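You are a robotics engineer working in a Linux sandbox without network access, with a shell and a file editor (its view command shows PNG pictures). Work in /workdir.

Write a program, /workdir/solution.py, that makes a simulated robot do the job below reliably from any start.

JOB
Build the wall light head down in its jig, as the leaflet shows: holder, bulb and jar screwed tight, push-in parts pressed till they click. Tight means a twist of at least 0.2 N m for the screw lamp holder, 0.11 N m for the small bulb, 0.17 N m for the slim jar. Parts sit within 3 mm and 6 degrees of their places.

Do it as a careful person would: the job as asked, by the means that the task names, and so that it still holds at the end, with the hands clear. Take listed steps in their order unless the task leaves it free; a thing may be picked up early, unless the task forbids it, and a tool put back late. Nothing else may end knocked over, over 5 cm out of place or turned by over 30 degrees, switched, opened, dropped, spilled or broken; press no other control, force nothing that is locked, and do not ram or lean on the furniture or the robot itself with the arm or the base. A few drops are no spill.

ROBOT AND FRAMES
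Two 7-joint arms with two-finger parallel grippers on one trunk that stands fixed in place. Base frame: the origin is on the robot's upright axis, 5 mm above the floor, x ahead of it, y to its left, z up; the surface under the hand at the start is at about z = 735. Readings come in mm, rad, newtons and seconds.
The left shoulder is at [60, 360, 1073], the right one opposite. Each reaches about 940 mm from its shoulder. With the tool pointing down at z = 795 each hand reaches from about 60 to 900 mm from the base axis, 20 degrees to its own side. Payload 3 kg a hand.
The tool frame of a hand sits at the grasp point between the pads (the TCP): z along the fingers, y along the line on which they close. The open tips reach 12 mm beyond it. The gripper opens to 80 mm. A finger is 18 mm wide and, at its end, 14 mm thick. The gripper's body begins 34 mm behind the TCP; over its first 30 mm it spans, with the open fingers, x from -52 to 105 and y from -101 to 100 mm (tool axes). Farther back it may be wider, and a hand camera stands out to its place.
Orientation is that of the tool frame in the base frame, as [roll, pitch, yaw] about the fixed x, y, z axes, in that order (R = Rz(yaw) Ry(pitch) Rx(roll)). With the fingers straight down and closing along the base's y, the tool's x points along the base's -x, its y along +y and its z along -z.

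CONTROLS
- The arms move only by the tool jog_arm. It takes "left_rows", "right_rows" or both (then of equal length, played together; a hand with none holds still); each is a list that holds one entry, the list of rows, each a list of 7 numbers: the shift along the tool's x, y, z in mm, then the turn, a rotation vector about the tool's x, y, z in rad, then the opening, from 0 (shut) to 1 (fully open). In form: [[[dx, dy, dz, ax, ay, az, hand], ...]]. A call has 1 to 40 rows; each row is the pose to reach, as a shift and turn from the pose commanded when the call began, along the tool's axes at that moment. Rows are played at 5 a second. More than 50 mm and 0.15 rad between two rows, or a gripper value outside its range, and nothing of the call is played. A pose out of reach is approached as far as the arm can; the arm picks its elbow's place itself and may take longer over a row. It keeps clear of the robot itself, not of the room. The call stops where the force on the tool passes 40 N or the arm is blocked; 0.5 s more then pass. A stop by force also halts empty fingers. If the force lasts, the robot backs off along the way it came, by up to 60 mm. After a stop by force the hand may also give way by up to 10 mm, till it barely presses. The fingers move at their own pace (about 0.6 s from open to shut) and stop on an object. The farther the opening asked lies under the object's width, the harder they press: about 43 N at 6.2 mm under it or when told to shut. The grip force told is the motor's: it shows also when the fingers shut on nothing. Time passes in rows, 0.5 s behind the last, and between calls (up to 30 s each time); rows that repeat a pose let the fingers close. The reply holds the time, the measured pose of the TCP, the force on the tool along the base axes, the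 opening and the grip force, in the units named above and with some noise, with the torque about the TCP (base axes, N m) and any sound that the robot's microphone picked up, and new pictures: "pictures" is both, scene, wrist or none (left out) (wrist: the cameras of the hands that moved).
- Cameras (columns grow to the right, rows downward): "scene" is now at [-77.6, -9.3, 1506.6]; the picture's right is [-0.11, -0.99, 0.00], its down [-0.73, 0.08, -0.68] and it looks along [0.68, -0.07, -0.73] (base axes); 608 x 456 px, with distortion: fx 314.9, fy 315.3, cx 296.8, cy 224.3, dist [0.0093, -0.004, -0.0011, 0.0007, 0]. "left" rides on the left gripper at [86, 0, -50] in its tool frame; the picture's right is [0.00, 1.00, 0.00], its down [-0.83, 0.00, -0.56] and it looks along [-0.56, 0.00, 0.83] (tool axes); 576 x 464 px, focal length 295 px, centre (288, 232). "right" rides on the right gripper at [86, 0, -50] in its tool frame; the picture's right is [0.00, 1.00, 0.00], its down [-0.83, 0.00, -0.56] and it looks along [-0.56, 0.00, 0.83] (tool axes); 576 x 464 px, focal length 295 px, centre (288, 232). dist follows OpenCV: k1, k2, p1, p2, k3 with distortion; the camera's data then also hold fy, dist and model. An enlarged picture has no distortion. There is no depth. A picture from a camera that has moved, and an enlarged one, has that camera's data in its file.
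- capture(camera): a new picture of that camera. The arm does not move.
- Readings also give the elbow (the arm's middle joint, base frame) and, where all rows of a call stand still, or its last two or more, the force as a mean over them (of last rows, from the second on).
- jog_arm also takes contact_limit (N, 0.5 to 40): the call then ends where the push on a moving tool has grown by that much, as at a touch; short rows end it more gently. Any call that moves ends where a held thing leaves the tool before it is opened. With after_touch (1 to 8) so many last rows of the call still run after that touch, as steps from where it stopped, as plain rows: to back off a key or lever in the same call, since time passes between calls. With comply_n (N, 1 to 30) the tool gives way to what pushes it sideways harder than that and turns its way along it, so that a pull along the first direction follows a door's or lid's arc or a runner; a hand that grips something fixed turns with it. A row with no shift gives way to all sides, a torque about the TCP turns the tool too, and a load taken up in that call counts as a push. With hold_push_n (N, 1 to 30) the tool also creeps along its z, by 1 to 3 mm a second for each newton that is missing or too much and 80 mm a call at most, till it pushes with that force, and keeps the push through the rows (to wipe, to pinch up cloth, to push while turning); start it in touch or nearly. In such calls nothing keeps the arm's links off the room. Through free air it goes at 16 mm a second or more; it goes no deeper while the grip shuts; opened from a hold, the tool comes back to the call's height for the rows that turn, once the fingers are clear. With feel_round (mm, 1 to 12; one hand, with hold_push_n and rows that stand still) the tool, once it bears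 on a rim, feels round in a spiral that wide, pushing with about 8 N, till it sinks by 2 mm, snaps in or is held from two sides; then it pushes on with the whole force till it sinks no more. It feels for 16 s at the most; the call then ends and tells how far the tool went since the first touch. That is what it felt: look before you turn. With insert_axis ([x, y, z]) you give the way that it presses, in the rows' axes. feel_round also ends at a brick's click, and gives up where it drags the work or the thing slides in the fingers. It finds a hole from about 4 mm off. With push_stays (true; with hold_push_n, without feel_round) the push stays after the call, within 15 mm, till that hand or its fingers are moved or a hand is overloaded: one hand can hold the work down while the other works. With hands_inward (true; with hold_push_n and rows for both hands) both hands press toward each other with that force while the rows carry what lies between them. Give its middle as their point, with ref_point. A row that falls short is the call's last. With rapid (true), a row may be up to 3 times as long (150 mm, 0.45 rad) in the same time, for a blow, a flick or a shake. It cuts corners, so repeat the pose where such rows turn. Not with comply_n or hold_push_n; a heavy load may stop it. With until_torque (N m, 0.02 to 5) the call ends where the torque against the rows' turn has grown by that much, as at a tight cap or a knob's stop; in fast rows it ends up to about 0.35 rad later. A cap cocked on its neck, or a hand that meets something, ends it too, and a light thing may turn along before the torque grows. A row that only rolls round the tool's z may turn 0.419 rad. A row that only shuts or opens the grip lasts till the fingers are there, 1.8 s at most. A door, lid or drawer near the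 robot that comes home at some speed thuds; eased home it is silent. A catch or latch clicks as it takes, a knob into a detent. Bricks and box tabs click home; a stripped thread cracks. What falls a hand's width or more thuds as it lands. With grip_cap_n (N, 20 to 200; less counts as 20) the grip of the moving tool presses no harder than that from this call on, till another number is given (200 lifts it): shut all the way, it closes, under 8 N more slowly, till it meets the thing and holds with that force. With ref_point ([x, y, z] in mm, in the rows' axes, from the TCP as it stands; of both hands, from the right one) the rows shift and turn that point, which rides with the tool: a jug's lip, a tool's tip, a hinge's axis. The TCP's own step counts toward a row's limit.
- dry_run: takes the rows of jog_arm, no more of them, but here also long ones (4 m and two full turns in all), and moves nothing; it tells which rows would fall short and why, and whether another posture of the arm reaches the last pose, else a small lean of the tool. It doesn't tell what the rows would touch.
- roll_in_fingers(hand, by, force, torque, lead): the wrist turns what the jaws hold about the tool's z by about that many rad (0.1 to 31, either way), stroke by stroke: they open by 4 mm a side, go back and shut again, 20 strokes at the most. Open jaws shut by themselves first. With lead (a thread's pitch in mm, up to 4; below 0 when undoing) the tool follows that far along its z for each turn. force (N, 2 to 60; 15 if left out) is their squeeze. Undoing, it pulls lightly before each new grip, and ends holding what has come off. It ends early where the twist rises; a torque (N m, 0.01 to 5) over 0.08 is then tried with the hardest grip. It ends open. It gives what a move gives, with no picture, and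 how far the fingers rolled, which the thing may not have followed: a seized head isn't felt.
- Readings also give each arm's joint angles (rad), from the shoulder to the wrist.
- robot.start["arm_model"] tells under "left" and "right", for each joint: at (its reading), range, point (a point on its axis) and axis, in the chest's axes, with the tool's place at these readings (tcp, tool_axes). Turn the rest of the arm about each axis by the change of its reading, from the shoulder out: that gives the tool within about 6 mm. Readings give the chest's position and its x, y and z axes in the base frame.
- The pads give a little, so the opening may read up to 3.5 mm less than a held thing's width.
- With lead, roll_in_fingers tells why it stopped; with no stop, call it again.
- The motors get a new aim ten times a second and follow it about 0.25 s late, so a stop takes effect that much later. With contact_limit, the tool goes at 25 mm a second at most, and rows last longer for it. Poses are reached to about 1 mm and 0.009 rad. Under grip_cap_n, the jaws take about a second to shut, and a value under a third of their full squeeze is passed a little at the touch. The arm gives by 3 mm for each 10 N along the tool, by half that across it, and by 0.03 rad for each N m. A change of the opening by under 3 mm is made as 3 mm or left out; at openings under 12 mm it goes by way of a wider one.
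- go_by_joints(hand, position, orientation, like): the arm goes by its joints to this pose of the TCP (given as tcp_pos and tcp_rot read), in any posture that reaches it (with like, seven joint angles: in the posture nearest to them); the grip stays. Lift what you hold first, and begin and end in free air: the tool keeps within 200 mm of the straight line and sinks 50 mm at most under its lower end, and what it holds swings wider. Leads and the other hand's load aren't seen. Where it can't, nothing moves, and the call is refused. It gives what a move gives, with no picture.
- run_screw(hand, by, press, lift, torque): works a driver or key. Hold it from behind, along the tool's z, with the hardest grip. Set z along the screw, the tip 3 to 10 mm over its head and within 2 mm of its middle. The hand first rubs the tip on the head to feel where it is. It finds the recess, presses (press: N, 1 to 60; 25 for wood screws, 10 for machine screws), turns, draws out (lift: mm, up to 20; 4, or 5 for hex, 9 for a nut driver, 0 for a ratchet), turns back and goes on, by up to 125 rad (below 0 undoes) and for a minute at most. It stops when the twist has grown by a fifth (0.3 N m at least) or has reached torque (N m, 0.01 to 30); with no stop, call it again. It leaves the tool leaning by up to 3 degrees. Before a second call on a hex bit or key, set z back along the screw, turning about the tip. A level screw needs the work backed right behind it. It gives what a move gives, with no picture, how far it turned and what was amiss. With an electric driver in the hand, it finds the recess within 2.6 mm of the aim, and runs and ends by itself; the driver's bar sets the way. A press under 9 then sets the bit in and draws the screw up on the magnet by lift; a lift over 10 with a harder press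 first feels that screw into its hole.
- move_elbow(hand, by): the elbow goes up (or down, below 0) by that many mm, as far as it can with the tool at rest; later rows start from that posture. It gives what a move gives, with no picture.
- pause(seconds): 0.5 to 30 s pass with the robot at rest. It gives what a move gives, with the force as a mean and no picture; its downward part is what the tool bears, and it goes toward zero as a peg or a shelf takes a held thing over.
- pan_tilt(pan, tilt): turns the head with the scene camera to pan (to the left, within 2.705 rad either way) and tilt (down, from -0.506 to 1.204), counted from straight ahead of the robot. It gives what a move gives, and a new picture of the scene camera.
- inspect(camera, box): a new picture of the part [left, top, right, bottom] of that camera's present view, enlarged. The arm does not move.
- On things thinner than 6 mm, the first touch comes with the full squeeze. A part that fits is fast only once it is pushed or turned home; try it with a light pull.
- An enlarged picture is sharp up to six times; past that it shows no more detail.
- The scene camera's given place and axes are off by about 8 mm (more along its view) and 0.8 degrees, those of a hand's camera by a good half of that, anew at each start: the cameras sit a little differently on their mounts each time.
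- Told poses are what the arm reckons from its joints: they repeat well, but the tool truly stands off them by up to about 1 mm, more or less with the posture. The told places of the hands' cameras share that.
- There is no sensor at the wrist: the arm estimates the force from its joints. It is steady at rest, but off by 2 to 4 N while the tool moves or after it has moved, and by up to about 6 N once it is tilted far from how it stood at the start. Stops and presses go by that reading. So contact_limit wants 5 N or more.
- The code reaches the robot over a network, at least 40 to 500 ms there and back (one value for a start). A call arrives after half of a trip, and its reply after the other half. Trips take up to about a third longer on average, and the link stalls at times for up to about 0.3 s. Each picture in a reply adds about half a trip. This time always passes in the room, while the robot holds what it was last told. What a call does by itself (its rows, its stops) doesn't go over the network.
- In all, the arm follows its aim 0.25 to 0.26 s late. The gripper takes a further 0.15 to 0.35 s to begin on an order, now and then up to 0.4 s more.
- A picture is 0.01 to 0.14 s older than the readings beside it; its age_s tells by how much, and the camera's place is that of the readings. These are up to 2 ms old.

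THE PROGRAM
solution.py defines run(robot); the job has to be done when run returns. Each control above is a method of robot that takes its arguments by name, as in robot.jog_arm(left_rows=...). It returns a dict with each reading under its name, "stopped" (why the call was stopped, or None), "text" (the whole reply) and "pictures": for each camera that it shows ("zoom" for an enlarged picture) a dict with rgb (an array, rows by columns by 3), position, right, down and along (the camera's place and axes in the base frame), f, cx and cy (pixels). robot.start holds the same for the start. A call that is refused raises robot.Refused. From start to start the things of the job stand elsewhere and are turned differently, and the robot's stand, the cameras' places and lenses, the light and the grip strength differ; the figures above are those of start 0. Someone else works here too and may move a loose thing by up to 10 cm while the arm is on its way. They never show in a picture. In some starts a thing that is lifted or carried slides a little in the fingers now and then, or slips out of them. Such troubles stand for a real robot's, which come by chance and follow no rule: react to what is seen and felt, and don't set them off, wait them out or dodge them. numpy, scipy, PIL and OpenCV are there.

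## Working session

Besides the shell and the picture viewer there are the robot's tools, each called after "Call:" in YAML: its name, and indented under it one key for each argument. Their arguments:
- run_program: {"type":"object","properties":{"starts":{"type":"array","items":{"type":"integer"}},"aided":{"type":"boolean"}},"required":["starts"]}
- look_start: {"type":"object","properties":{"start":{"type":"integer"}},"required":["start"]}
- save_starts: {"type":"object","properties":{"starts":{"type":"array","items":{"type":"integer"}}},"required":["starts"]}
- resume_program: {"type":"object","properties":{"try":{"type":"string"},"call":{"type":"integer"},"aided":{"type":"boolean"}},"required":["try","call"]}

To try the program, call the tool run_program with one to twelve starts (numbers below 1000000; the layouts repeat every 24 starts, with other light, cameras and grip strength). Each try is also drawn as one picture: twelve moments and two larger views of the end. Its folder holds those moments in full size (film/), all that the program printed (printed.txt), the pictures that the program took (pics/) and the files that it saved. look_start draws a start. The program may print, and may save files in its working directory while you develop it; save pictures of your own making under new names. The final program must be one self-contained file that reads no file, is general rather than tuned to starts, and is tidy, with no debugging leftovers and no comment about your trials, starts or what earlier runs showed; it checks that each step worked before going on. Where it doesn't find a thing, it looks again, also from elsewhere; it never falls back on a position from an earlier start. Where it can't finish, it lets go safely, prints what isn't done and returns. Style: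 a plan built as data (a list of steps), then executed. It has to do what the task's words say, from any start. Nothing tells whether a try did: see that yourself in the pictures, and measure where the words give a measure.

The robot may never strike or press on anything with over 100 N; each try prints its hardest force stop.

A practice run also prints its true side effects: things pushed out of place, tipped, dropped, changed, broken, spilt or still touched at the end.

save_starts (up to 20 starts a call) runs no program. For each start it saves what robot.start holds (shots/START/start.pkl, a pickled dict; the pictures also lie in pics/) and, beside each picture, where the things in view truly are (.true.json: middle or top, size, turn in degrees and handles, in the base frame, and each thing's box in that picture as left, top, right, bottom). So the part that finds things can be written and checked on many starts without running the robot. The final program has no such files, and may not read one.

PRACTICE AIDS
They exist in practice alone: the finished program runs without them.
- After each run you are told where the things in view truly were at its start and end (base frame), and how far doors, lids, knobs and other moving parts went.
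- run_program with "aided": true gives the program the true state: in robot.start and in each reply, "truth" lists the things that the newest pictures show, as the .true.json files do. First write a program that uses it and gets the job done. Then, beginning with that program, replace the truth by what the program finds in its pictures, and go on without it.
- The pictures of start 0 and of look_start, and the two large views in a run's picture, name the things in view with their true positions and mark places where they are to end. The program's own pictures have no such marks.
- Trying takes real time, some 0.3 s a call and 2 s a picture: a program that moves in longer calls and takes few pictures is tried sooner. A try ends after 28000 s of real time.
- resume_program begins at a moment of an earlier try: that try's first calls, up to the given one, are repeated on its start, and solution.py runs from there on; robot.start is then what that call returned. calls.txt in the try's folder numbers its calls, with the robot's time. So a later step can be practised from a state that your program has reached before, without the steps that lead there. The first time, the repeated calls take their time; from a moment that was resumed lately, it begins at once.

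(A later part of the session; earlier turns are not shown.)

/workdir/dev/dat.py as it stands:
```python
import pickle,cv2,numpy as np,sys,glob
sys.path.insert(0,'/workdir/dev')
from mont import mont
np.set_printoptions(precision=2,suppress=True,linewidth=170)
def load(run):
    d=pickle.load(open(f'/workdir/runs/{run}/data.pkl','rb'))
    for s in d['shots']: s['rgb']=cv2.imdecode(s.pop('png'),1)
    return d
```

```bash
cd /workdir && cat src/60_bench.py src/70_hands.py
```

```text
# ---------------------------------------------------------------- what is where

FIXTURES = {"jig": leeway(10, 0.15, 5, 0.001), "leaflet": leeway(15, 0.15, 4, 0.03),
            "left board": leeway(15, 0.15, 0.05, 0.0003), "right board": leeway(15, 0.15, 0.05, 0.0003)}
LOOSE = leeway(4, 0.15)
PAIRS = ("disc", "connector")
CRADLED = {"left board": "hood", "right board": "plate"}
TABLE = Shape(Block(WOOD, (250, 1100), (-900, 900), (-60, 0)), step=400)
# From the jig, which stands in the middle of the table: the wall at its left end and the side table at its right end.
SURROUNDINGS = Shape(Block(GREY, (-900, 900), (690, 1200), (0, 1200)),
                     Block(WHITE, (-300, 900), (-1200, -720), (0, 200)), step=900)


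class Bench:
    """The table and the things on it, as far as the cameras have shown them."""

    def __init__(self):
        self.things, self.stack = [], []
        self.height = 735.0
        self.middle = np.zeros(3)  # where the jig was first seen

    def named(self, *names):
        return [thing for thing in self.things if thing.name in names]

    @property
    def jig(self):
        return self.things[0]

    @property
    def boards(self):
        return self.named("left board", "right board")

    @property
    def surroundings(self):
        return [Thing("surroundings", SURROUNDINGS, pose(self.middle))] if self.stack else []

    def besides(self, *things):
        """The table and all that is on it and round it, but for the given things."""
        return [Thing("table", TABLE, shift(z=self.height)), *self.surroundings,
                *(thing for thing in self.things if thing not in things)]

    def brink(self, point):
        """How far a point lies beyond the nearest platform's edge, the way out over that edge, and its height."""
        edges = [(np.inf, X, 0.0)]
        for platform in self.named(*PLATFORMS):
            local, box = apply(inv(platform.place), point)[:2], platform.shape.boxes[0, :2]
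            over = np.concatenate([box[:, 0] - local, local - box[:, 1]])
            edges.append((over.max(), platform.place[:3, :3] @ [-X, -Y, X, Y][over.argmax()], PLATFORMS[platform.name]))
        return min(edges, key=lambda edge: edge[0])

    def teeters(self, part):
        """Whether a part lies on the very edge of a platform, from where it could roll away."""
        beyond, _, rise = self.brink(apply(part.place, part.shape.centre))
        lowest = apply(part.place, part.shape.points)[:, 2].min()
        return (part.shape.round and abs(part.place[2, 2]) < 0.5 and beyond > -min(part.shape.radius / 4, 8)
                and lowest > self.height + rise - 2.5)

    def spots(self):
        """Where parts can be laid down: on the boards, and on the table between them."""
        on_boards = [apply(board.place, (x, y, 0)) for board in self.boards for x, y in itertools.product(
            *(spread(low + 45, high - 45, 30) for low, high in board.shape.boxes[0, :2]))]
        back, middle, _ = self.jig.middle
        front = min([spot[0] for spot in on_boards], default=back)
        return on_boards, np.array(list(itertools.product(spread(front, back, 30), middle + spread(-180, 180, 30),
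                                                          [self.height])))

    def grounds(self, shape, middle, reach, cell):
        """Frames of the surfaces in each cell: the table, a platform, or the slope from its edge down."""
        frames = []
        for x, y in itertools.product(*(at + spread(-far, far, cell) for at, far in zip(middle, reach))):
            beyond, out, rise = self.brink((x, y, self.height))
            if beyond > -cell / 2:
                frames.append(shift(x, y, self.height))
            if beyond < cell / 2:
                frames.append(shift(x, y, self.height + rise))
            elif self.things and len(self.boards) < 2:
                frames.append(shift(x, y, self.height + BOARD))
            if abs(beyond - shape.radius / 3) < (cell + shape.radius) / 2:
                slope = turn(min(0.4, 0.8 * rise / shape.radius) * np.cross(Z, out))
                frames.append(shift(x, y, self.height + 0.67 * rise) @ slope)
        return np.array(frames)

    def find(self, name, clues, middle, reach, fallen=False, hints=()):
        """Adds the likeliest such thing within reach (along x and y) of middle, if it is likely enough."""
        shape = SHAPES[name]
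        cell = np.clip(1.3 * shape.radius, 40, 150)
        for clue in clues:
            clue.leave_out(self.things, self.height)
            if shape.colour == GLASS:
                clue.mark_glass(self.named(*PLATFORMS), self.height)
        if name in CRADLED:
            core = SHAPES[CRADLED[name]].core
            guesses = [shift(*apply(part.place, core)[:2], self.height + BOARD) @ turn(yaw * Z) @ shift(*-core[:2])
                       for part in self.named(CRADLED[name]) for quarter in range(4)
                       for yaw in quarter * PI / 2 + spread(-0.25, 0.25, 0.1)]
        else:
            guesses = candidates(clues, shape, tumbled(shape) if fallen else ATTITUDES[name],
                                 self.grounds(shape, middle, reach, cell), cell, self.things)
        merit, place = likeliest(clues, name, [*guesses, *hints], self.things, FIXTURES.get(name, LOOSE))
        found = merit > (0.35 if name == "jig" else 0.1 if name in FIXTURES else 0.27)
        if found:
            self.things.append(Thing(name, LEAFLET_STAND if name == "leaflet" else shape, place))
        return found

    def begin(self, clues):
        """Begins the map afresh with the jig; tells whether it shows."""
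        self.things = []
        if self.find("jig", clues, (620, 0), (250, 300)):
            self.stack, self.middle = [self.jig], self.jig.place[:3, 3]
        return bool(self.things)

    def find_stack(self, clues):
        """Finds the jig again near where it stood, and moves all that is on it along."""
        known, jig = self.things, self.jig
        self.things = [thing for thing in known if thing not in self.stack]
        if self.find("jig", clues, jig.middle, (150, 150), hints=[jig.place]):
            change = self.things[-1].place @ inv(jig.place)
            for thing in self.stack:
                thing.place = change @ thing.place
        self.things = known

    def calibrate(self, clues, things, reaches):
        """Finds how the cameras truly sit on the hands, from things seen in many postures; returns how well."""
        views = [clue.view for clue in clues]
        free = {thing: FIXTURES.get(thing.name, LOOSE) for thing in things}
        free.update({view.mount: leeway(8, 0.02) for view in views})
        if max(reaches) < 4:
            free.update({view.slack: SLACK for view in views})
        shares = fit(views, things, free, self.things, reaches)
        self.height = self.jig.place[2, 3]
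        return shares[0]

    def pin_down_jig(self, clues, needed):
        """Fits the jig and the cameras to all overviews; tells whether the needed share of its outline was found."""
        rough = self.jig.place
        for way in (0 * X, X, -X, Y, -Y, Z, -Z):
            self.jig.place = pose(30 * way) @ rough
            fit([clue.view for clue in clues], [self.jig], {self.jig: FIXTURES["jig"]}, reaches=(30, 24, 18, 14, 10))
            if self.calibrate(clues, [self.jig], (16, 12, 9, 7, 5, 12, 9, 7, 5, 4, 3, 2)) > needed:
                return True
            for clue in clues:
                clue.view.mount.place = pose()
        self.jig.place, self.height = rough, rough[2, 3]
        return False

    def lacks(self, name):
        return len(self.named(name)) < 1 + (name in PAIRS)

    def take_stock(self, clues, names, fallen=False):
        """Looks in the overviews for such things, all over the table."""
        for name in names:
            area = (self.middle + 300 * X, (150, 260)) if name == "leaflet" else (self.middle - 30 * X, (340, 640))
            while self.lacks(name) and self.find(name, clues, *area, fallen):
                pass

    def map_out(self, clues):
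        """Calibrates the cameras finely on the jig and the large parts, then finds all the rest."""
        self.calibrate(clues, [self.jig], (2, 1.5, 1))
        self.middle = self.jig.place[:3, 3]
        self.take_stock(clues, ["leaflet", "hood", "left board", "pipe", "plate", "right board", "disc"])
        self.calibrate(clues, self.named("jig", "hood", "pipe", "disc"), (3, 2, 1.5, 1))
        # Only with its cradle known is it clear which way round the plate stands.
        self.things = [thing for thing in self.things if thing.name != "plate"]
        self.take_stock(clues, ATTITUDES)

    def map_again(self, clues, missing):
        """Finds the loose parts afresh, and the missing one in whatever way it lies."""
        self.things = [thing for thing in self.things if thing in self.stack or thing.name in FIXTURES]
        self.take_stock(clues, ATTITUDES)
        self.take_stock(clues, [missing], fallen=True)


# ---------------------------------------------------------------- getting about and looking

MARGIN, TRUNK_CLEARANCE = 18.0, 200.0

# Where the left camera stands from the jig for an overview, its bearing and its tilt; the right one mirrors them.
OUTLOOKS = [((-210, 130, 380), 0, 0.35), ((-270, 0, 250), 0, -0.45), ((-25, -150, 300), 1.4, 0),
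            ((-20, 0, 330), 0, 0.5), ((60, 36, 300), -2.6, 0.2), ((-25, 150, 300), -1.4, 0),
            ((-30, 400, 330), -1.4, 0), ((-30, 300, 380), 0, 0.15), ((-210, 330, 380), 0, 0.4)]


def outward(bearing, elevation):
    return (turn(bearing * Z) @ turn(-elevation * Y))[:3, 0]


class Hands:
    """Takes the hands from place to place clear of everything, and looks with their cameras."""

    def __init__(self, rig, bench):
        self.rig, self.bench = rig, bench

    def obstacles(self):
        return self.bench.besides(*(arm.held for arm in self.rig.arms))

    def route(self, arm, goal):
        """A way to goal over all that stands between; None if it is out of reach or the other arm is in the way."""
        (posture,), (cost,) = arm.chain.solve(goal)
        if np.isinf(cost):
            return None
        poses, postures = arm.sweep(goal, posture)
        obstacles = [thing for thing in self.obstacles() if thing.shape is not SURROUNDINGS]
        other = arm.other.ground() + self.bench.surroundings
        for tool, joints in zip(poses, postures):
            while room_between(arm.body(tool, joints), obstacles, MARGIN) < MARGIN:
                tool[2, 3] += 15
        heights = cv2.dilate(poses[:, 2, 3].copy(), np.ones(3)).ravel()
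        poses[:, 2, 3] = np.minimum(np.maximum.accumulate(heights), np.maximum.accumulate(heights[::-1])[::-1])
        rooms = [room_between(arm.body(tool, joints), other, MARGIN) for tool, joints in zip(poses, postures)]
        rows = paced([arm.pose, *poses, goal], 0.6 if arm.held else 1.0)
        tight = min(rooms) < max(min(rooms[0], rooms[-1]) - 6, min(rooms[0], 4))
        return None if tight or arm.would_meet(rows) else rows

    def travel(self, arm, goal):
        """Takes a hand to goal; the other one makes room if it is empty."""
        route = self.route(arm, goal)
        if not arm.other.held and (route is None or arm.crosses(goal, arm.chain.solve(goal)[0])):
            self.park(arm.other)
            route = self.route(arm, goal)
        if route is None:
            self.park(arm)
            route = self.route(arm, goal)
        self.drive(arm, route)

    def drive(self, arm, route):
        """Follows a route with the elbow up, in legs that are the shorter the nearer the elbow is to the wall."""
        if route is None:
            raise Trouble(f"there is no free way for the {arm.name} hand")
        while route:
            arm.raise_elbow()
            room = min([thing.distance(arm.read("elbow")[None], 900) for thing in self.bench.surroundings], default=200)
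            count = max(3, int((room - 100) / 20))
            arm.follow(route[:count])
            route = route[count:]

    def parking(self, arm):
        aside = max(400, arm.side * self.bench.middle[1] + 520) if self.bench.stack else 400
        return arm.aimed(np.array([430, arm.side * aside, self.bench.height + 380]), 0, 0.2)

    def park(self, arm):
        """Takes a hand to its own side, edging away from the other arm first where that is needed."""
        if gap(arm.pose, self.parking(arm))[0] < 10:
            return
        route = self.route(arm, self.parking(arm))
        for way in (arm.side * Y, -arm.pose[:3, 2], Z, X, arm.side * Y, Z):
            escape = route is None and self.route(arm, pose(90 * way) @ arm.pose)
            if escape:
                self.drive(arm, escape)
                route = self.route(arm, self.parking(arm))
        self.drive(arm, route)
        arm.untwist()

    def ease_arms(self):
        for arm in self.rig.arms:
            if arm.twist > 1.5 and not arm.held:
                with suppress(Trouble):
                    self.park(arm)

    def overview(self, arm, eye, bearing, tilt):
        """The clues in an overview from about there; none if the arm cannot get there."""
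        inward = unit((arm.chain.points[0] - eye) * (1, 1, 0))
        goals = [arm.aimed(eye + way * inward, bearing, tilt) for way in (0, 50, -50, 100, -100)]
        costs = arm.chain.solve(goals)[1] + 0.7 * np.arange(len(goals))
        if np.isinf(costs.min()):
            return []
        try:
            self.travel(arm, goals[costs.argmin()])
        except Trouble:
            return []
        return [Clues(arm.overview())]

    def find_jig(self):
        """Looks for the jig from one place after another; tells whether it showed."""
        for arm in self.rig.arms:
            self.park(arm)
        for x, arm in itertools.product((420, 520), self.rig.arms):
            clues = self.overview(arm, np.array([x, arm.side * 120, self.bench.height + 390]), 0, 0.3)
            if clues and self.bench.begin(clues):
                return True
        return False

    def look_round(self, point):
        """The clues in overviews of the table round a point."""
        arm, clues = self.nearer(point), []
        arm.opening = WIDEST
        for bearing in (0, 1.2, 2.4, -1.2, -2.4):
            eye = np.array([*point[:2], self.bench.height + 330]) - 120 * outward(bearing, 0)
            clues += self.overview(arm, eye, bearing, 0.2)
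        return clues

    def survey(self):
        """The clues in overviews of the whole table, taken with both cameras."""
        clues = []
        for arm in self.rig.arms:
            self.park(arm.other)
            for eye, bearing, tilt in OUTLOOKS:
                eye = self.bench.middle + np.multiply(eye, (1, arm.side, 1))
                clues += self.overview(arm, eye, arm.side * bearing, tilt)
        return clues

    def vantages(self, arm, points, eyes, distances):
        """Tool poses and postures that show the points from another side than the eyes do, the best first."""
        target, hiding = points.mean(axis=0), self.bench.things + arm.other.body()[:3]
        spots = []
        for bearing, elevation, far in itertools.product(spread(0, 2 * PI, PI / 7), (0.25, 0.55, 0.95), distances):
            out = outward(bearing, elevation)
            across = min([norm(np.cross(out, unit(eye - target))) for eye in eyes], default=1)
            if (target + far * out)[0] > TRUNK_CLEARANCE:
                spots.append((in_sight(target + far * out, points, hiding).mean() * min(across, 0.9) * (1 - far / 2000)
                              * (1 - 0.4 * abs(elevation - 0.55)), bearing, elevation, far))
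        spots = sorted(spots, reverse=True)[:50]
        goals, costs, rolls = [], [], (0, 0.9, -0.9, 1.8, -1.8, PI)
        for (worth, bearing, elevation, far), roll, dip in itertools.product(spots, rolls, (0, 0.4)):
            facing = turn(bearing * Z) @ turn(-(elevation + PI / 2) * Y) @ turn((roll - PI / 2) * Z) @ turn(dip * X)
            goals.append(pose(target + far * outward(bearing, elevation), facing) @ inv(arm.told))
            costs.append(5 * (1 - worth / max(spots[0][0], 0.01)))
        postures, effort = arm.chain.solve(goals)
        costs = costs + effort + 0.25 * np.abs(postures - arm.joints).max(axis=1)
        return [(goals[k], postures[k]) for k in costs.argsort() if np.isfinite(costs[k])]

    def watch(self, arm, points, eyes=(), keep_out=()):
        """Takes an empty hand to where its camera shows the points well; tells whether there is such a place."""
        obstacles = self.obstacles() + arm.other.ground() + list(keep_out)
        free = (goal for distances in ((210, 310), (430,), (560,))
                for goal, joints in self.vantages(arm, points[sample(len(points), 40)], eyes, distances)
                if not arm.crosses(goal, joints) and room_between(arm.body(goal, joints), obstacles, 27) >= 27)
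        for goal in itertools.islice(free, 12):
            with suppress(Trouble):
                self.drive(arm, self.route(arm, goal))
                return True
        return False

    def close_ups(self, arm, thing, count, views=()):
        """Adds close-ups of a thing from so many more sides to the views."""
        views = list(views)
        for _ in range(count):
            if self.watch(arm, apply(thing.place, thing.shape.points), [view.camera[:3, 3] for view in views]):
                views += arm.close_ups((thing.middle, thing.shape.radius + 12))
        return views

    def nearer(self, point):
        """The nearer of the empty hands."""
        return min(self.rig.arms, key=lambda arm: (bool(arm.held), norm(point - arm.chain.points[0])))
```

```bash
cd /workdir && cat src/20_parts.py src/35_search.py; cat dev/hook.py dev/lab.py
```

```text
# ---------------------------------------------------------------- the kit, each part as it stands in the jig

POST = [(0, 18), (4, 18), (4, 96), (2, 98), (0, 98)]
BOARD = 9.0
PLATFORMS = {"jig": 18.0, "left board": BOARD, "right board": BOARD}
SHAPES = {
    "jig": Shape(Block(STEEL, (-80, 100), (-70, 70), (2.3, 10)), Block(WOOD, (-78, 98), (-68, 68), (10, 18)),
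                 tube(WHITE, 42.3, 44.4, 18, 58), *fence(WOOD, (-7.4, 7.4), (-7.4, 7.4), (18, 36), 8.8),
                 Lathe(WOOD, POST, (66.8, 39.8)), Lathe(WOOD, POST, (66.8, -39.8)), step=4),
    "leaflet": Shape(Block(WHITE, (0, 3), (-210, 210), (0, 297)), step=12),
    "left board": Shape(Block(WOOD, (-75, 195), (-237, 73), (-BOARD, 0)), tube(WHITE, 42.3, 44.4, 0, 40),
                        tube(WOOD, 7.5, 15, 0, 16, (140, -195)), step=4),
    "right board": Shape(Block(WOOD, (-234, 36), (-135, 175), (-BOARD, 0)),
                         *fence(WOOD, (0, 12.7), (-51, 51), (0, 20), 8),
                         *fence(WOOD, (-206.6, -191.4), (-112.4, -91.2), (0, 10), 8),
                         *fence(WOOD, (-151.6, -136.4), (-112.4, -91.2), (0, 10), 8),
                         tube(WOOD, 6.1, 13, 0, 11.3, (-84, -100)), tube(WOOD, 3.5, 11, 0, 16, (-24, -100)), step=4),
    "hood": Shape(Lathe(BLACK, [(0, 24), (8, 24), (62, 50), (62, 52), (0, 52)]),
                  Lathe(STEEL, [(0, 52), (4.9, 52), (4.9, 148.5), (3.7, 150), (0, 150)]),
                  Block(BLACK, (-7, 7), (-7, 7), (1.6, 27)), Block(BLACK, (-5.5, 5.5), (-5.5, 5.5), (0, 1.6)),
                  step=2.5),
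    "disc": Shape(Lathe(WHITE, [(5.6, 0), (40.5, 0), (41.9, 1.5), (41.9, 4.6), (40.5, 6), (13, 6), (13, 20),
                                (6.8, 20), (5.6, 19)]), marks=[Mark(5.6, 19)]),
    "spacer": Shape(Lathe(GREY, [(6.8, 0), (9.95, 0), (9.95, 44), (6.8, 44), (5.6, 43), (5.6, 1)]),
                    marks=[Mark(5.6, 43)], step=1.5),
    "lid": Shape(Lathe(BRASS, [(6.2, 0.2), (25.9, 0.2), (25.9, 15), (24, 15), (23, 14), (23, 3), (6.2, 3)]),
                 marks=[Mark(23, 14), Mark(22.9, 3.6), Mark(6.2, 3), Mark(6.2, 0.2, (0, -1)), Mark(25.9, 3, (1, 0))]),
    "holder": Shape(Lathe(WHITE, [(6.7, 0.1), (13.5, 0.1), (13.5, 36.9), (8.8, 36.9), (7.3, 35.5), (7.3, 18),
                                  (5.3, 18), (5.3, 1.5)]), step=1.5,
                    marks=[Mark(7.3, 35.5), Mark(8.8, 36.9), Mark(5.3, 1.5, (0, -1)), Mark(13.5, 13.85, (1, 0))]),
    "sleeve": Shape(Lathe(RED, [(15.3, 0.1), (18, 0.1), (18, 21.9), (15.3, 21.9), (14.2, 21), (14.2, 1)])),
    "pipe": Shape(tube(BLACK, 42.9, 44.9, 0, 110), *fence(BLACK, (49.4, 89.3), (-32.3, 32.3), (0, 40), 2.7),
                  Block(BLACK, (43, 47), (-35, 35), (0, 40)), Block(BLACK, (49.4, 89.3), (-32.3, 32.3), (0, 22)),
                  *both_sides(BLACK, (89, 92), (35, 41), (0, 37)), *both_sides(BLACK, (28, 43), (32, 35), (0, 40)),
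                  *both_sides(BLACK, (37, 43), (22, 32), (0, 40)),
                  Block(WHITE, (49.4, 61.2), (-32.3, 32.3), (22, 32)),
                  Block(WHITE, (75.8, 89.3), (-32.3, 32.3), (22, 32)),
                  Block(WHITE, (61.2, 75.8), (-4.7, 4.7), (22, 32)),
                  *both_sides(WHITE, (61.2, 75.8), (25.3, 32.3), (22, 32)), step=3),
    "connector": Shape(Block(WHITE, (-7, 7), (-10, 10), (2, 31)), Block(WHITE, (-5.6, 5.6), (-8.6, 8.6), (0, 2)),
                       *both_sides(ORANGE, (-5.6, 5.6), (1.3, 8.2), (31, 33.8)), step=1.2),
    "cover": Shape(Block(BLACK, (-22, 22), (-35, 35), (6, 28.1)), *both_sides(BLACK, (-18, 18), (29, 31), (0, 6)),
                   Lathe(BLACK, [(6.1, 28.1), (9.4, 28.1), (9.4, 40), (7.1, 40), (6.1, 39.2)], (0, -14)),
                   marks=[Mark(3.4, 28.1, at=(11, 19))]),
    "grommet": Shape(Lathe(GREY, [(0, 0), (4.4, 0), (5.5, 0.9), (5.5, 10), (9, 10), (9, 20), (5, 26), (0, 26)]),
                     marks=[Mark(2.8, 26)], step=1),
    "plate": Shape(Block(BLACK, (9, 12), (-50, 50), (0, 100)), Block(BLACK, (-12, 9), (9, 29), (63, 68)),
                   *both_sides(BLACK, (1.4, 9), (42, 46), (0, 40)), *both_sides(BLACK, (1.4, 4.9), (36.5, 42), (0, 40)),
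                   marks=[Mark(3.8, 68, at=(-3, 19))], step=3),
    "pin": Shape(Lathe(WHITE, [(0, 0), (1.8, 0), (3, 1.2), (3, 15), (7, 15), (7, 27), (6, 28), (0, 28)]), step=1),
    "bulb": Shape(Lathe(STEEL, [(0, 0), (3, 0), (6.7, 5), (6.7, 20), (0, 20)]),
                  Lathe(WHITE, [(0, 20), (8.3, 20), (15.6, 36), (15.6, 48), (14.8, 52.5), (11.5, 57.5), (6.2, 61),
                                (0, 62)]), step=1.5),
    "jar": Shape(Lathe(GLASS, [(0, 0), (22, 0), (22, 16), (26, 22), (26, 92), (23.3, 94.5), (0, 94.5)])),
    "collar": Shape(Lathe(BLACK, [(39, 0), (41, 0), (42.4, 2), (42.4, 7), (47, 7), (47, 10.3), (30, 10.3), (30, 24.6),
                                  (27.2, 24.6), (27.2, 7.5), (39, 7.5)])),
}
LEAFLET_STAND = Shape(Block(WHITE, (-8, 150), (-220, 220), (-12, 302)), step=12)

# How things may lie about, in the order in which they are looked for.
UPRIGHT, FLAT, UPSIDE_DOWN = pose(), turn(PI / 2 * X), turn(PI * X)
ATTITUDES = {
    "jig": [UPRIGHT], "leaflet": [turn(0.51 * Y)], "hood": [UPRIGHT], "pipe": [UPRIGHT], "left board": [UPRIGHT],
    "right board": [UPRIGHT], "plate": [UPRIGHT], "disc": [UPRIGHT], "collar": [UPRIGHT], "cover": [UPRIGHT],
    "lid": [UPRIGHT], "sleeve": [UPRIGHT, FLAT], "bulb": [UPRIGHT, turn(78 * DEG * X)], "holder": [UPRIGHT, FLAT],
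    "spacer": [UPRIGHT, FLAT], "connector": [UPRIGHT, FLAT, turn(PI / 2 * Y)],
    "grommet": [UPRIGHT, FLAT], "pin": [UPRIGHT, FLAT, UPSIDE_DOWN], "jar": [UPRIGHT, FLAT],
}
TWO_ENDED = ("spacer", "sleeve")
# The least turn about its axis after which a part is the same, and the least after which it looks much the same.
SYMMETRY = {"hood": PI / 2, "connector": PI}
LIKENESS = {"pipe": 8 * DEG, "connector": PI / 4, "cover": PI / 2, "plate": PI}


def twins(thing, upturned=True):
    """The poses in which a thing looks much as it does in its present one."""
    whole = SYMMETRY.get(thing.name, 2 * PI)
    least = LIKENESS.get(thing.name, whole)
    turns = [spin * Z for spin in np.arange(least, whole - 0.01, least)]
    if upturned and thing.name not in (*TWO_ENDED, "hood"):
        turns += [PI * X, PI * Y] if thing.name in ("cover", "plate") else [PI * X]
    return [thing.place @ turn_about(thing.shape.core, vector) for vector in turns]


# ---------------------------------------------------------------- searching pictures for a shape

BEARINGS = 8
LARGE = 230.0  # a thing of this radius shows only in part in each overview


def ramp(value, zero, one):
    return np.clip((value - zero) / (one - zero), 0, 1)


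def square(size):
    return np.ones((int(size) | 1,) * 2, np.uint8)


def widened(edges, size):
    """The strongest edge round each spot, in a picture shrunk by size."""
    return cv2.blur(cv2.dilate(cv2.blur(edges, (3, 3)), square(1.5 * size)), (size + 1, size + 1))[::size, ::size]


class Clues:
    """How well each spot of an overview suits each colour and each direction of edge."""

    def __init__(self, view):
        self.view = view
        red, green, blue = cv2.split(np.log(cv2.GaussianBlur(view.rgb.astype(np.float32), (0, 0), 1.3) + 8))
        tones = cv2.merge([green, red - green, green - blue])[::2, ::2]
        warm = tones[(tones[..., 1] > 0.04) & (tones[..., 2] > 0.08)]
        light, redness, yellowness = cv2.split(tones - np.median(warm[::7] if len(warm) else tones[0], axis=0))
        self.warmth = redness + yellowness
        plain = ramp(self.warmth, -0.09, -0.19)
        colours = {WHITE: ramp(self.warmth, -0.05, -0.15) * ramp(light, -0.7, -0.2), STEEL: plain,
                   GREY: plain * ramp(light, 0.55, 0.3),
                   BLACK: np.maximum(plain * ramp(light, 0.25, 0), ramp(light, -1, -1.4)),
                   RED: ramp(redness - yellowness, 0.25, 0.45), BRASS: ramp(yellowness - redness, 0.14, 0.24),
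                   ORANGE: ramp(np.minimum(redness, yellowness), 0.08, 0.2)}
        colours[WOOD] = colours[GLASS] = 1 - np.max(list(colours.values()), axis=0)
        self.colours = np.array([255 * colours[key] for key in sorted(colours)], np.uint8)
        slopes = [cv2.Sobel(tone, -1, 1, 0) + 1j * cv2.Sobel(tone, -1, 0, 1)
                  for tone in (1.6 * green, 5 * cv2.GaussianBlur(red - blue, (0, 0), 1.5))]
        squared = sum(slope ** 2 for slope in slopes)
        power = np.abs(squared) + 1e-9
        strength = power ** 2 / (power ** 2 + max(14 * np.median(power[::4, ::4]), 0.02) ** 2)
        edges = [np.uint8(255 * strength * ramp(np.real(squared * np.exp(-2j * PI * k / BEARINGS)) / power, 0.65, 0.88))
                 for k in range(BEARINGS)]
        self.edges = {level: np.array([widened(layer, 2 ** level) for layer in edges]) for level in range(1, 6)}
        self.table = self.free = self.table_top()

    def table_top(self):
        """The hull of the large patches of wood."""
        wood = cv2.erode(np.uint8(self.colours[WOOD, ::4, ::4] > 200), square(3))
        patches = cv2.findContours(wood, cv2.RETR_EXTERNAL, cv2.CHAIN_APPROX_SIMPLE)[0]
        large = [patch for patch in patches if cv2.contourArea(patch) > 0.02 * wood.size]
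        top = np.zeros_like(wood)
        if large:
            cv2.fillConvexPoly(top, cv2.convexHull(np.vstack(large)), 1)
        return cv2.dilate(top, square(3))[None]

    def uncovered(self, things, height):
        """Where a level plane shows between the things and the hands, in a picture shrunk by 8."""
        grid = np.stack(np.meshgrid(*(np.arange(0, side, 8) for side in self.view.size)), axis=-1)
        return np.uint8(self.view.sees(self.view.on_level(grid.reshape(-1, 2), height), things)).reshape(grid.shape[:2])

    def leave_out(self, things, height):
        """Keeps the search off known things, but not off the platforms, on which parts may lie."""
        shown = (self.uncovered([thing for thing in things if thing.name not in PLATFORMS], height)
                 & self.uncovered([thing for thing in things if thing.name == "jig"], height + PLATFORMS["jig"] + 1))
        self.free = cv2.erode(shown, square(3), borderValue=0) & self.table

    def mark_glass(self, boards, height):
        """Glass shows as a patch less warm than the table or the board behind it."""
        bare = self.uncovered(boards, height)
        shown = self.free[0] > 0
        board, table = (np.median([0, *self.warmth[::4, ::4][shown & (bare == kind)]]) for kind in (0, 1))
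        usual = cv2.resize(np.where(bare, table, board), self.warmth.shape[::-1])
        self.colours[GLASS] = 255 * ramp(cv2.blur(self.warmth, (3, 3)) - usual, -0.015, -0.05)

    def read(self, maps, layers, pixels):
        scale = round(self.view.size[0] / maps.shape[2])
        column = np.clip((pixels[..., 0] / scale + 0.5).astype(int), 0, maps.shape[2] - 1)
        row = np.clip((pixels[..., 1] / scale + 0.5).astype(int), 0, maps.shape[1] - 1)
        return maps[layers, row, column]

    def loose(self, colour, pixels):
        """How far pixels on the table show a colour that no known thing accounts for."""
        return self.read(self.colours, colour, pixels) / 255 * self.read(self.free, 0, pixels)

    def tally(self, shape, place, shifts, tolerance):
        """For each shift of a shape: outline found, outline in sight, colour found, colour in sight."""
        view = self.view
        local = inv(view.camera) @ place
        outline, tangents, skin, colours = shape.looks(inv(local)[:3, 3])
        shifts = (shifts @ view.camera[:3, :3]).astype(np.float32)[:, None]
        run = view.pixels(apply(local, outline + tangents)) - view.pixels(apply(local, outline))
        bearings = np.round(np.arctan2(run[:, 0], -run[:, 1]) / PI * BEARINGS).astype(int) % BEARINGS
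        level = int(np.clip(np.round(np.log2(1.3 * tolerance * view.f / max(local[2, 3], 50))), 1, 5))
        sums = []
        for points, maps, layers in ((outline, self.edges[level], bearings), (skin, self.colours, colours)):
            pixels = view.pixels(apply(local, points).astype(np.float32) + shifts)
            free = self.read(self.free, 0, pixels)
            sums += [(self.read(maps, layers, pixels) * free).mean(axis=1) / 255, free.mean(axis=1)]
        return np.array(sums)

    def overlap(self, thing, others):
        """The area where a thing's colours show within its silhouette, and that of both taken together."""
        view, shape = self.view, thing.shape
        local = inv(view.camera) @ thing.place
        grain = max(apply(local, shape.middle)[2], 50) / view.f
        corners = view.pixels(apply(local, shape.points[::5]))
        low, high = np.clip([corners.min(axis=0) - 10 / grain, corners.max(axis=0) + 10 / grain], 0, view.size)
        step = max(2, shape.radius / grain / 30)
        grid = np.stack(np.meshgrid(*(np.arange(a, b + 1, step) for a, b in zip(low, high))), axis=-1)
        eye, rays = inv(local)[:3, 3], columns((grid.reshape(-1, 2) - view.centre) / view.f, [1]) @ local[:3, :3]
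        depth, colour = shape.hit(eye, rays)
        inside = np.isfinite(depth)
        halo = cv2.dilate(np.uint8(inside).reshape(grid.shape[:2]), square(20 / grain / step)).ravel() > inside
        inside &= self.read(self.table, 0, grid).ravel() > 0
        inside[inside] = view.sees(apply(thing.place, eye + rays[inside] * depth[inside, None]), others)
        within, around = grid.reshape(-1, 2)[inside], grid.reshape(-1, 2)[halo & (shape.colour != WOOD)]
        shown = self.read(self.colours, colour[inside], within) / 255
        areas = np.array([shown.sum(), len(shown) + 0.5 * self.loose(shape.colour, around).sum()])
        return areas * (step * grain) ** 2 + (0, 0.08 * shape.radius ** 2)


def resting(shape, attitude):
    """The pose of a shape that lies on the origin in the given attitude."""
    middle = apply(attitude, shape.middle)
    return pose((-middle[0], -middle[1], -apply(attitude, shape.points)[:, 2].min()), attitude)


def tumbled(shape):
    """All the attitudes in which a shape may come to rest after a fall."""
    planes, centre = ConvexHull(shape.edges[:, :3]).equations, shape.centre
    heights = -planes @ [*centre, 1]
    downs = []
    for k in heights.argsort():
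        normal = planes[k, :3]
        down = np.array([0, -norm(normal[:2]), normal[2]]) if shape.round else normal
        if ((planes @ [*centre + heights[k] * normal, 1]).max() < 0.02 * shape.radius
                and all(down @ other < 0.96 for other in downs)):
            downs.append(down)
    return [turn(swing(down - 1e-6 * Y, -Z)) for down in downs]


def nearest(clues, point, count):
    return sorted(clues, key=lambda clue: clue.view.remoteness(point))[:count]


def sunk(thing, others):
    """How deep a thing would reach into the others."""
    points = apply(thing.place, thing.shape.points[sample(len(thing.shape.points), 400)])
    return -min([other.distance(points, 0) for other in others], default=0)


def stride(shape):
    return max(3.0, shape.radius / 11)
< truncated lines 242-383 >
... -1, cv2.LINE_AA, 4)
    up = v.camera[2, :2]
    return np.ascontiguousarray(im[::-1, ::-1] if up[1] > 0 else im)
_LONG = {'hood': 'cone hood', 'disc': 'centring disc', 'spacer': 'spacer tube', 'lid': 'drilled lid', 'holder': 'screw lamp holder', 'sleeve': 'sealing sleeve', 'pipe': 'bracket pipe', 'connector': 'lever connector', 'cover': 'bracket cover', 'plate': 'wall plate', 'bulb': 'small bulb', 'jar': 'slim jar', 'collar': 'trim collar', 'jig': 'lamp jig'}
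_ov = Arm.overview
def _o(self):
    v = _ov(self); _os.makedirs('ov', exist_ok=True)
    _pk.dump(dict(png=cv2.imencode('.jpg', v.rgb, [1, 96, cv2.IMWRITE_JPEG_SAMPLING_FACTOR, cv2.IMWRITE_JPEG_SAMPLING_FACTOR_444])[1], told=v.told, f=v.f, centre=v.centre, arm=self.name, hands=[(h.name, h.place) for h in v.hands], truth=_D['truth']), open(f"ov/{_D['calls']:04d}.pkl", 'wb'))
    return v
Arm.overview = _o
_measure = Builder.measure
def _m(self, part, views, *a, **k):
    before = part.place; _D['n'] += 1; _os.makedirs('m', exist_ok=True)
    if SAVE: _pk.dump(dict(part=self.bench.things.index(part), things=[(t.name, t.place) for t in self.bench.things], stack=[self.bench.things.index(t) for t in self.bench.stack],
        views=[dict(png=cv2.imencode('.jpg', v.rgb, [1, 96, cv2.IMWRITE_JPEG_SAMPLING_FACTOR, cv2.IMWRITE_JPEG_SAMPLING_FACTOR_444])[1], told=v.told, f=v.f, centre=v.centre, mount=v.mount.place, slack=id(v.slack), hands=[(h.name, h.place) for h in v.hands]) for v in views]), open(f"m/{_D['n']:03d}.pkl", 'wb'))
    r = _measure(self, part, views, *a, **k)
    tr = [t for t in _D['truth'] if t['name'] == _LONG.get(part.name)]
    tr = min(tr, key=lambda t: norm(t['centre'] - part.middle)) if tr else None
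    note(f"m{_D['n']:03d}", part.name, len(views), 'share', r, 'moved', part.middle - apply(before, part.shape.middle), f'{norm(swing(before[:3, 2], part.place[:3, 2])) / DEG:.1f}deg',
         *(['truth err', part.middle - tr['centre'], f"tilt {np.arccos(part.place[2, 2]) / DEG:.1f}/{tr['tilt']}"] if tr else []))
    if views: cv2.imwrite(f"m/{_D['n']:03d}.jpg", np.hstack([_overlay(v, [part] + [t for t in self.bench.stack if t is not part], self.bench.things) for v in views]))
    return r
Builder.measure = _m
def _save(b, tag):
    _pk.dump(dict(calls=_D['calls'], things=[(t.name, t.place) for t in b.bench.things], stack=[b.bench.things.index(t) for t in b.bench.stack], height=b.bench.height,
                  mounts=[a.mount.place for a in b.rig.arms], openings=[a.opening for a in b.rig.arms], start=_D['start']), open(f'state{tag}.pkl', 'wb'))
_carry = Builder.carry_out
def _co(self, step):
    i = [k for k, s in enumerate(PLAN) if s is step][0]
    if i < _D.get("first", 0) or i > (LAST if LAST >= 0 else _D.get("first", 0)): return
    _save(self, i); note(f'===== step {i} {step.part} t={_D["t"]:.0f} cpu={_tm.process_time():.0f}'); _D['step'] = i
    if not any(t.name == step.host for t in self.bench.stack): return
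    try: _carry(self, step)
    except Trouble as t:
        if not SKIP: raise
        note('SKIPPED', t); print('SKIPPED', step.part, t)
        for arm in self.rig.arms:
            if arm.held: self.hands.park(arm); self.bench.things.remove(arm.held); arm.held = None; arm.grip(80)
    _save(self, i + 1)
Builder.carry_out = _co
_look = Builder.look_about
def _la(self):
    _D['builder'] = self
    if not RESUME:
        _look(self); _pk.dump([(t.name, t.place) for t in self.bench.things], open('found.pkl', 'wb')); note('mounts', *[a.mount.place for a in self.rig.arms]); return
    d = _D['resume']; self.rig.state.update(_D['now'])
    self.bench.things = [Thing(n, LEAFLET_STAND if n == 'leaflet' else SHAPES[n], p) for n, p in d['things']]
    self.bench.stack = [self.bench.things[k] for k in d['stack']]; self.bench.height = d['height']; self.bench.middle = self.bench.jig.place[:3, 3]; self.tidied = self.bench.jig.place
    for a, m, o in zip(self.rig.arms, d['mounts'], d['openings']): a.mount.place, a.opening, a.aim = m, o, a.pose
Builder.look_about = _la
class _Proxy:
    def __init__(s, r, start): s._r, s.start = r, start
    def __getattr__(s, n): return getattr(s._r, n)
_run = run
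def run(robot):
    global RESUME
    _D['start'] = robot.start
    if robot.start['t'] > 5:
        import glob; best = 9
        for f in glob.glob('/workdir/runs/*/state*.pkl'):
            try: n = _pk.load(open(f, 'rb'))['calls'] if f.split('/')[-2].endswith(_os.getcwd().split('_')[-1]) else 0; dt = abs(float(_re.search(rf'^{n} ([\d.]+)', open(_os.path.dirname(f) + '/calls.txt').read(), _re.M)[1]) - robot.start['t'])
            except Exception: continue
            if dt < best: best, RESUME = dt, (f.split('/')[-2], int(f.split('state')[-1][:-4]))
    if RESUME:
        d = _D['resume'] = _pk.load(open(f'/workdir/runs/{RESUME[0]}/state{RESUME[1]}.pkl', 'rb'))
        _D.update(first=RESUME[1], now=robot.start, start=d['start'], calls=d['calls']); robot = _Proxy(robot, d['start'])
    try: _run(robot)
    except Exception as e: note('CRASH'); print(_tb.format_exc(), file=_D['f'], flush=True); print('CRASH', repr(e)[:100])
    print('step', _D['step'], 't', round(_D['t']), 'cpu', round(_tm.process_time()), 'MB', __import__('resource').getrusage(0).ru_maxrss // 1000)
import os
os.environ['OPENBLAS_NUM_THREADS']='1'
exec(open('/workdir/dev/dat.py').read())
import time
for f in sorted(glob.glob('/workdir/src/[0-9]*.py')): exec(compile(open(f).read(),f,'exec'))
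def overlay(v,things,others=(),gamma=0.75,up=1,crop=None):
    im=(255*(v.rgb[...,::-1]/255)**gamma).astype('uint8')
    if up!=1: im=cv2.resize(im,None,fx=up,fy=up,interpolation=cv2.INTER_CUBIC)
    im=np.ascontiguousarray(im); allp=[]
    for t in things:
        p,n,_=v.contour(t,[o for o in [*things,*others] if o is not t],2000)
        for q in v.project(apply(t.place,p)):
            q=(q+0.5)*up-0.5; allp.append(q); cv2.circle(im,(int(q[0]*16),int(q[1]*16)),10,(0,255,0),-1,cv2.LINE_AA,4)
    if crop and allp:
        a=np.array(allp); c=(a.min(0)+a.max(0))/2; h=(a.max(0)-a.min(0)).max()*0.6
        s=crop/(2*h); im=cv2.warpAffine(im,np.array([[s,0,crop/2-s*c[0]],[0,s,crop/2-s*c[1]]]),(crop,crop))
    im=np.ascontiguousarray(im[::-1,::-1]); cv2.putText(im,str(getattr(v,'i','')),(3,18),0,0.6,(0,255,255),2)
    return im
def slacks(views): return {v.slack:SLACK for v in views}
def edge_report(views,thing,others=(),reach=1.5,minn=12):
    """per circle / line: least-squares shift of the edge"""
    groups={}; sh=thing.shape
    for v in views:
        m=match(v,thing,others,reach,3000)
        if not m: continue
        miss,local=misses(m)
        push=np.column_stack([m.normals,-(m.normals*local[:,:2]).sum(1)/local[:,2]])*v.f/local[:,2:]
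        own=push@(inv(v.camera)@thing.place)[:3,:3]; k=np.linalg.norm(own,axis=1); own/=k[:,None]; miss=miss/k
        for p,g,e,c in zip(m.points,own,miss,m.clear):
            if c<0.4: continue
            key=None
            for x,y,r0,z0,r1,z1,_ in sh.cones:
                r=np.hypot(p[0]-x,p[1]-y); o=unit([p[0]-x,p[1]-y,0])
                if abs(r-r0)+abs(p[2]-z0)<1e-4: key=f'rim@{x:g},{y:g} r{r0:g} z{z0:g}'; row=[g@o,g[2],g[0]*(x!=0),g[1]*(x!=0)]; break
                if z1>p[2]>z0 and abs(r-r0-(r1-r0)*(p[2]-z0)/(z1-z0))<1e-4: key=f'side@{x:g},{y:g} r{r0:g} z{z0:g}'; row=[g@o,0,g[0]*(x!=0),g[1]*(x!=0)]
            if key is None:
                j=np.abs(sh.edges[:,:3]-p).sum(1).argmin(); t=sh.edges[j,3:6]
                if abs(t).max()<0.9999: key='mark'; row=[g@np.cross(t,Z),0,g[0],g[1]]
                else: key='line '+','.join('*' if abs(a)>0.5 else f'{b:g}' for a,b in zip(t,p)); row=[*(g*(1-abs(t))),0]
            groups.setdefault(key,[]).append((*row,-e))
    out=[]
    for k,g in sorted(groups.items()):
        g=np.array(g)
        if len(g)<minn: continue
        A,b=g[:,:4],g[:,4]; w=np.ones(len(b))
        for it in range(12):
            x=np.linalg.solve(A.T@(A*w[:,None])+0.01*w.sum()*np.eye(4),A.T@(w*b)); w=1/(1+((A@x-b)/0.15)**2)
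        out.append(f"{k} n{len(g)}: {' '.join(f'{a:.2f}' for a in (x[:3] if k[0]=='l' else x if abs(x[2:]).sum() else x[:2]))} e{np.median(abs(A@x-b)):.2f}")
    print(thing.name,' | '.join(out))
def true_place(t,shape,mid=None):
    R=turn(t['yaw']*DEG*Z); return pose(t['centre'],R)@pose(-np.array(shape.middle if mid is None else mid))
LONG={'hood':'cone hood','disc':'centring disc','spacer':'spacer tube','lid':'drilled lid','holder':'screw lamp holder','sleeve':'sealing sleeve','pipe':'bracket pipe','connector':'lever connector','cover':'bracket cover','plate':'wall plate','bulb':'small bulb','jar':'slim jar','collar':'trim collar','jig':'lamp jig'}
def rectify(v,place,o,ax,ay,rx,ry,scale,tick=10,gamma=0.6):
    xs=np.arange(rx[0],rx[1],1/scale); ys=np.arange(ry[1],ry[0],-1/scale)
    P=np.array(o,float)+xs[None,:,None]*np.array(ax)+ys[:,None,None]*np.array(ay)
    im=cv2.remap(v.rgb[...,::-1],v.project(apply(place,P)).astype('f4'),None,cv2.INTER_CUBIC)
    im=np.ascontiguousarray((255*(im/255)**gamma).astype('uint8'))
    for x in np.arange(np.ceil(rx[0]/tick)*tick,rx[1],tick):
        u=int(round((x-rx[0])*scale)); cv2.putText(im,f'{x:g}',(u-8,12),0,0.4,(0,255,255),1)
        for y in np.arange(np.ceil(ry[0]/tick)*tick,ry[1],tick):
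            w=int(round((ry[1]-y)*scale)); cv2.circle(im,(u,w),1,(0,0,255),-1); cv2.putText(im,f'{y:g}',(0,w+4),0,0.4,(0,255,255),1)
    return im
def survey_views(run):
    d=load(run); M={h:Offset() for h in('left','right')}; V=[]
    for i,s in enumerate(d['shots']):
        a=s['rgb']; s['rgb']=joined(joined(a[:464,:576],a[:464,576:],1),joined(a[464:,:576],a[464:,576:],1),0)
        T=s['told']; p=dict(rgb=s['rgb'],position=T[:3,3],right=T[:3,0],down=T[:3,1],along=T[:3,2],f=s['f'],cx=s['centre'][0]+.5,cy=s['centre'][1]+.5)
        v=View(p,M[s['hand']],Offset(),[t for h,w in s['widths'].items() for t in hand_at(s['tools'][h],w)]); v.tag=s['tag']; v.hand=s['hand']; v.i=i; V.append(v)
    return d,V,M
def meas(run,n):
    d=pickle.load(open(f'/workdir/runs/{run}/m/{n:03d}.pkl','rb')); V=[]; sl={}
    for i,s in enumerate(d['views']):
        T=s['told']; p=dict(rgb=cv2.imdecode(s['png'],1),position=T[:3,3],right=T[:3,0],down=T[:3,1],along=T[:3,2],f=s['f'],cx=s['centre'][0]+.5,cy=s['centre'][1]+.5)
        m=Offset(); m.place=s['mount']; v=View(p,m,sl.setdefault(s['slack'],Offset()),[Thing(a,FINGER if a=='finger' else PALM,b) for a,b in s['hands']]); v.i=i; V.append(v)
    b=Bench(); b.things=[Thing(a,LEAFLET_STAND if a=='leaflet' else SHAPES[a],p) for a,p in d['things']]; b.stack=[b.things[k] for k in d['stack']]; b.height=b.jig.place[2,3]; b.middle=b.jig.place[:3,3]
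    B=Builder.__new__(Builder); B.bench=b
    return B,b.things[d['part']],V
def crop(v,things,point,radius,size=400,gamma=0.55,others=()):
    c=v.project(point); r=radius*v.f/norm(point-v.camera[:3,3]); s=size/2/r
    up=unit(v.project(point+Z)-c); R=s*np.array([[-up[1],up[0]],[-up[0],-up[1]]]); A=np.column_stack([R,size/2-R@c])
    im=cv2.warpAffine((255*(v.rgb[...,::-1]/255)**gamma).astype('uint8'),A,(size,size),flags=cv2.INTER_CUBIC)
    for k,t in enumerate(things):
        p,n,_=v.contour(t,[o for o in [*things,*others] if o is not t],2000)
        for q in v.project(apply(t.place,p))@R.T+A[:,2]: cv2.circle(im,(int(q[0]*16),int(q[1]*16)),14,(0,255,0) if k==0 else (255,0,255),-1,cv2.LINE_AA,4)
    return im
import re
class Fake:
    class Refused(Exception): pass
    def __init__(s,n): s.start=pickle.load(open(f'/workdir/shots/{n%24}/start.pkl','rb'))
def rig_at(run,call):
    r=Rig(Fake(int(run.split('start')[1])))
    for l in open(f'/workdir/runs/{run}/texts.txt'):
        if int(l.split()[0])>call: break
        for k,v in re.findall(r'; ((?:left|right)_[a-z_ ]+): (\[[^]]*\]|[\d.]+)',l): r.state[k]=eval(v)
    for a in r.arms: a.opening=a.width
    return r
def last_m(run,name,k=-1,views=None):
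    return int([m for m in re.findall(r' m(\d+) '+name+r' (\d+)',open(f'/workdir/runs/{run}/log.txt').read()) if views in (None,int(m[1]))][k][0])
def planner_at(run,n,step):
    B,p,V=meas(run,n); B.rig=Rig(Fake(int(run.split('start')[1]))); B.hands=Hands(B.rig,B.bench)
    B.measure(p,V,twins(p))
    if p.shape.round: p.place=p.place@turn(np.arctan2(p.place[2,1],p.place[2,0])*Z)
    return B,p,V,B.planner(PLAN[step],p)
def gs(g): return f'w{g.width:g}t{np.arctan2(g.tool[2,0],-g.tool[2,2])/DEG:.0f}z{g.tool[2,3]:.0f}'
import json
def history(run,pt,lo,hi,radius,size=220,most=8):
    out=[]; pt=np.array(pt,float)
    for k in range(lo,hi+1):
        f=f'/workdir/runs/{run}/pics/{k:03d}_zoom.json'
        if not os.path.exists(f): continue
        j=json.load(open(f)); j['rgb']=np.zeros((464,576,3)); v=View(j,Offset(),Offset(),[])
        if v.inside(v.project(pt),10): out.append((k,f,v))
    ims=[]
    for i in sorted(set(np.linspace(0,len(out)-1,most).astype(int))):
        k,f,v=out[i]; v.rgb=cv2.imread(f[:-4]+'png')[...,::-1]; im=crop(v,[],pt,radius,size,0.8); cv2.putText(im,str(k),(3,18),0,0.6,(0,255,255),2); ims.append(im)
    return np.hstack(ims)
def overviews(run,lo,hi,state=0):
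    """Views of the overviews that a run took between two calls"""
    st=pickle.load(open(f'/workdir/runs/{run}/state{state}.pkl','rb')); M=[Offset(),Offset()]
    for m,p in zip(M,st['mounts']): m.place=p
    V=[]; k=lo; P=lambda k:f'/workdir/runs/{run}/pics/{k:03d}_zoom.'
    while k<=hi:
        if all(os.path.exists(P(k+i)+'json') for i in range(4)) and abs(json.load(open(P(k)+'json'))['cx']-576)<9 and abs(json.load(open(P(k+3)+'json'))['cx'])<9:
            j=json.load(open(P(k)+'json')); t=[cv2.imread(P(k+i)+'png')[...,::-1] for i in range(4)]
            j['rgb']=joined(joined(t[0],t[1],1),joined(t[2],t[3],1),0); r=rig_at(run,k)
            a=int(np.argmin([norm(a.eye-j['position']) for a in r.arms]))
            v=View(j,M[a],Offset(),[p for a in r.arms for p in hand_at(a.pose,a.width)]); v.i=k; V.append(v); k+=4
        else: k+=1
    return V
def bench_at(run,state):
    d=pickle.load(open(f'/workdir/runs/{run}/state{state}.pkl','rb')); b=Bench()
    b.things=[Thing(a,LEAFLET_STAND if a=='leaflet' else SHAPES[a],p) for a,p in d['things']]; b.stack=[b.things[k] for k in d['stack']]; b.height=d['height']; b.middle=b.jig.place[:3,3]; return b
def survey_of(rn):
    t=open(f'/workdir/runs/{rn}/log.txt').read(); end=int(re.search(r'(\d+) +mounts',t)[1]); first=[int(x) for x in re.findall(r'(\d+) +find jig',t)][-1]
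    M={h:Offset() for h in('left','right')}; V=[]
    for f in sorted(glob.glob(f'/workdir/runs/{rn}/ov/*.pkl')):
        if first<=int(f[-8:-4])<=end:
            s=pickle.load(open(f,'rb')); P=s['told']; p=dict(rgb=cv2.imdecode(s['png'],1),position=P[:3,3],right=P[:3,0],down=P[:3,1],along=P[:3,2],f=s['f'],cx=s['centre'][0]+.5,cy=s['centre'][1]+.5)
            V.append(View(p,M[s['arm']],Offset(),[Thing(a,FINGER if a=='finger' else PALM,b) for a,b in s['hands']]))
    x=[float(a) for a in re.split('[ |]',re.findall(r'find jig \S+ <(.*)>',t)[-1])]
    return V,M,pose(x[:3],turn(x[5]*DEG*Z))
```

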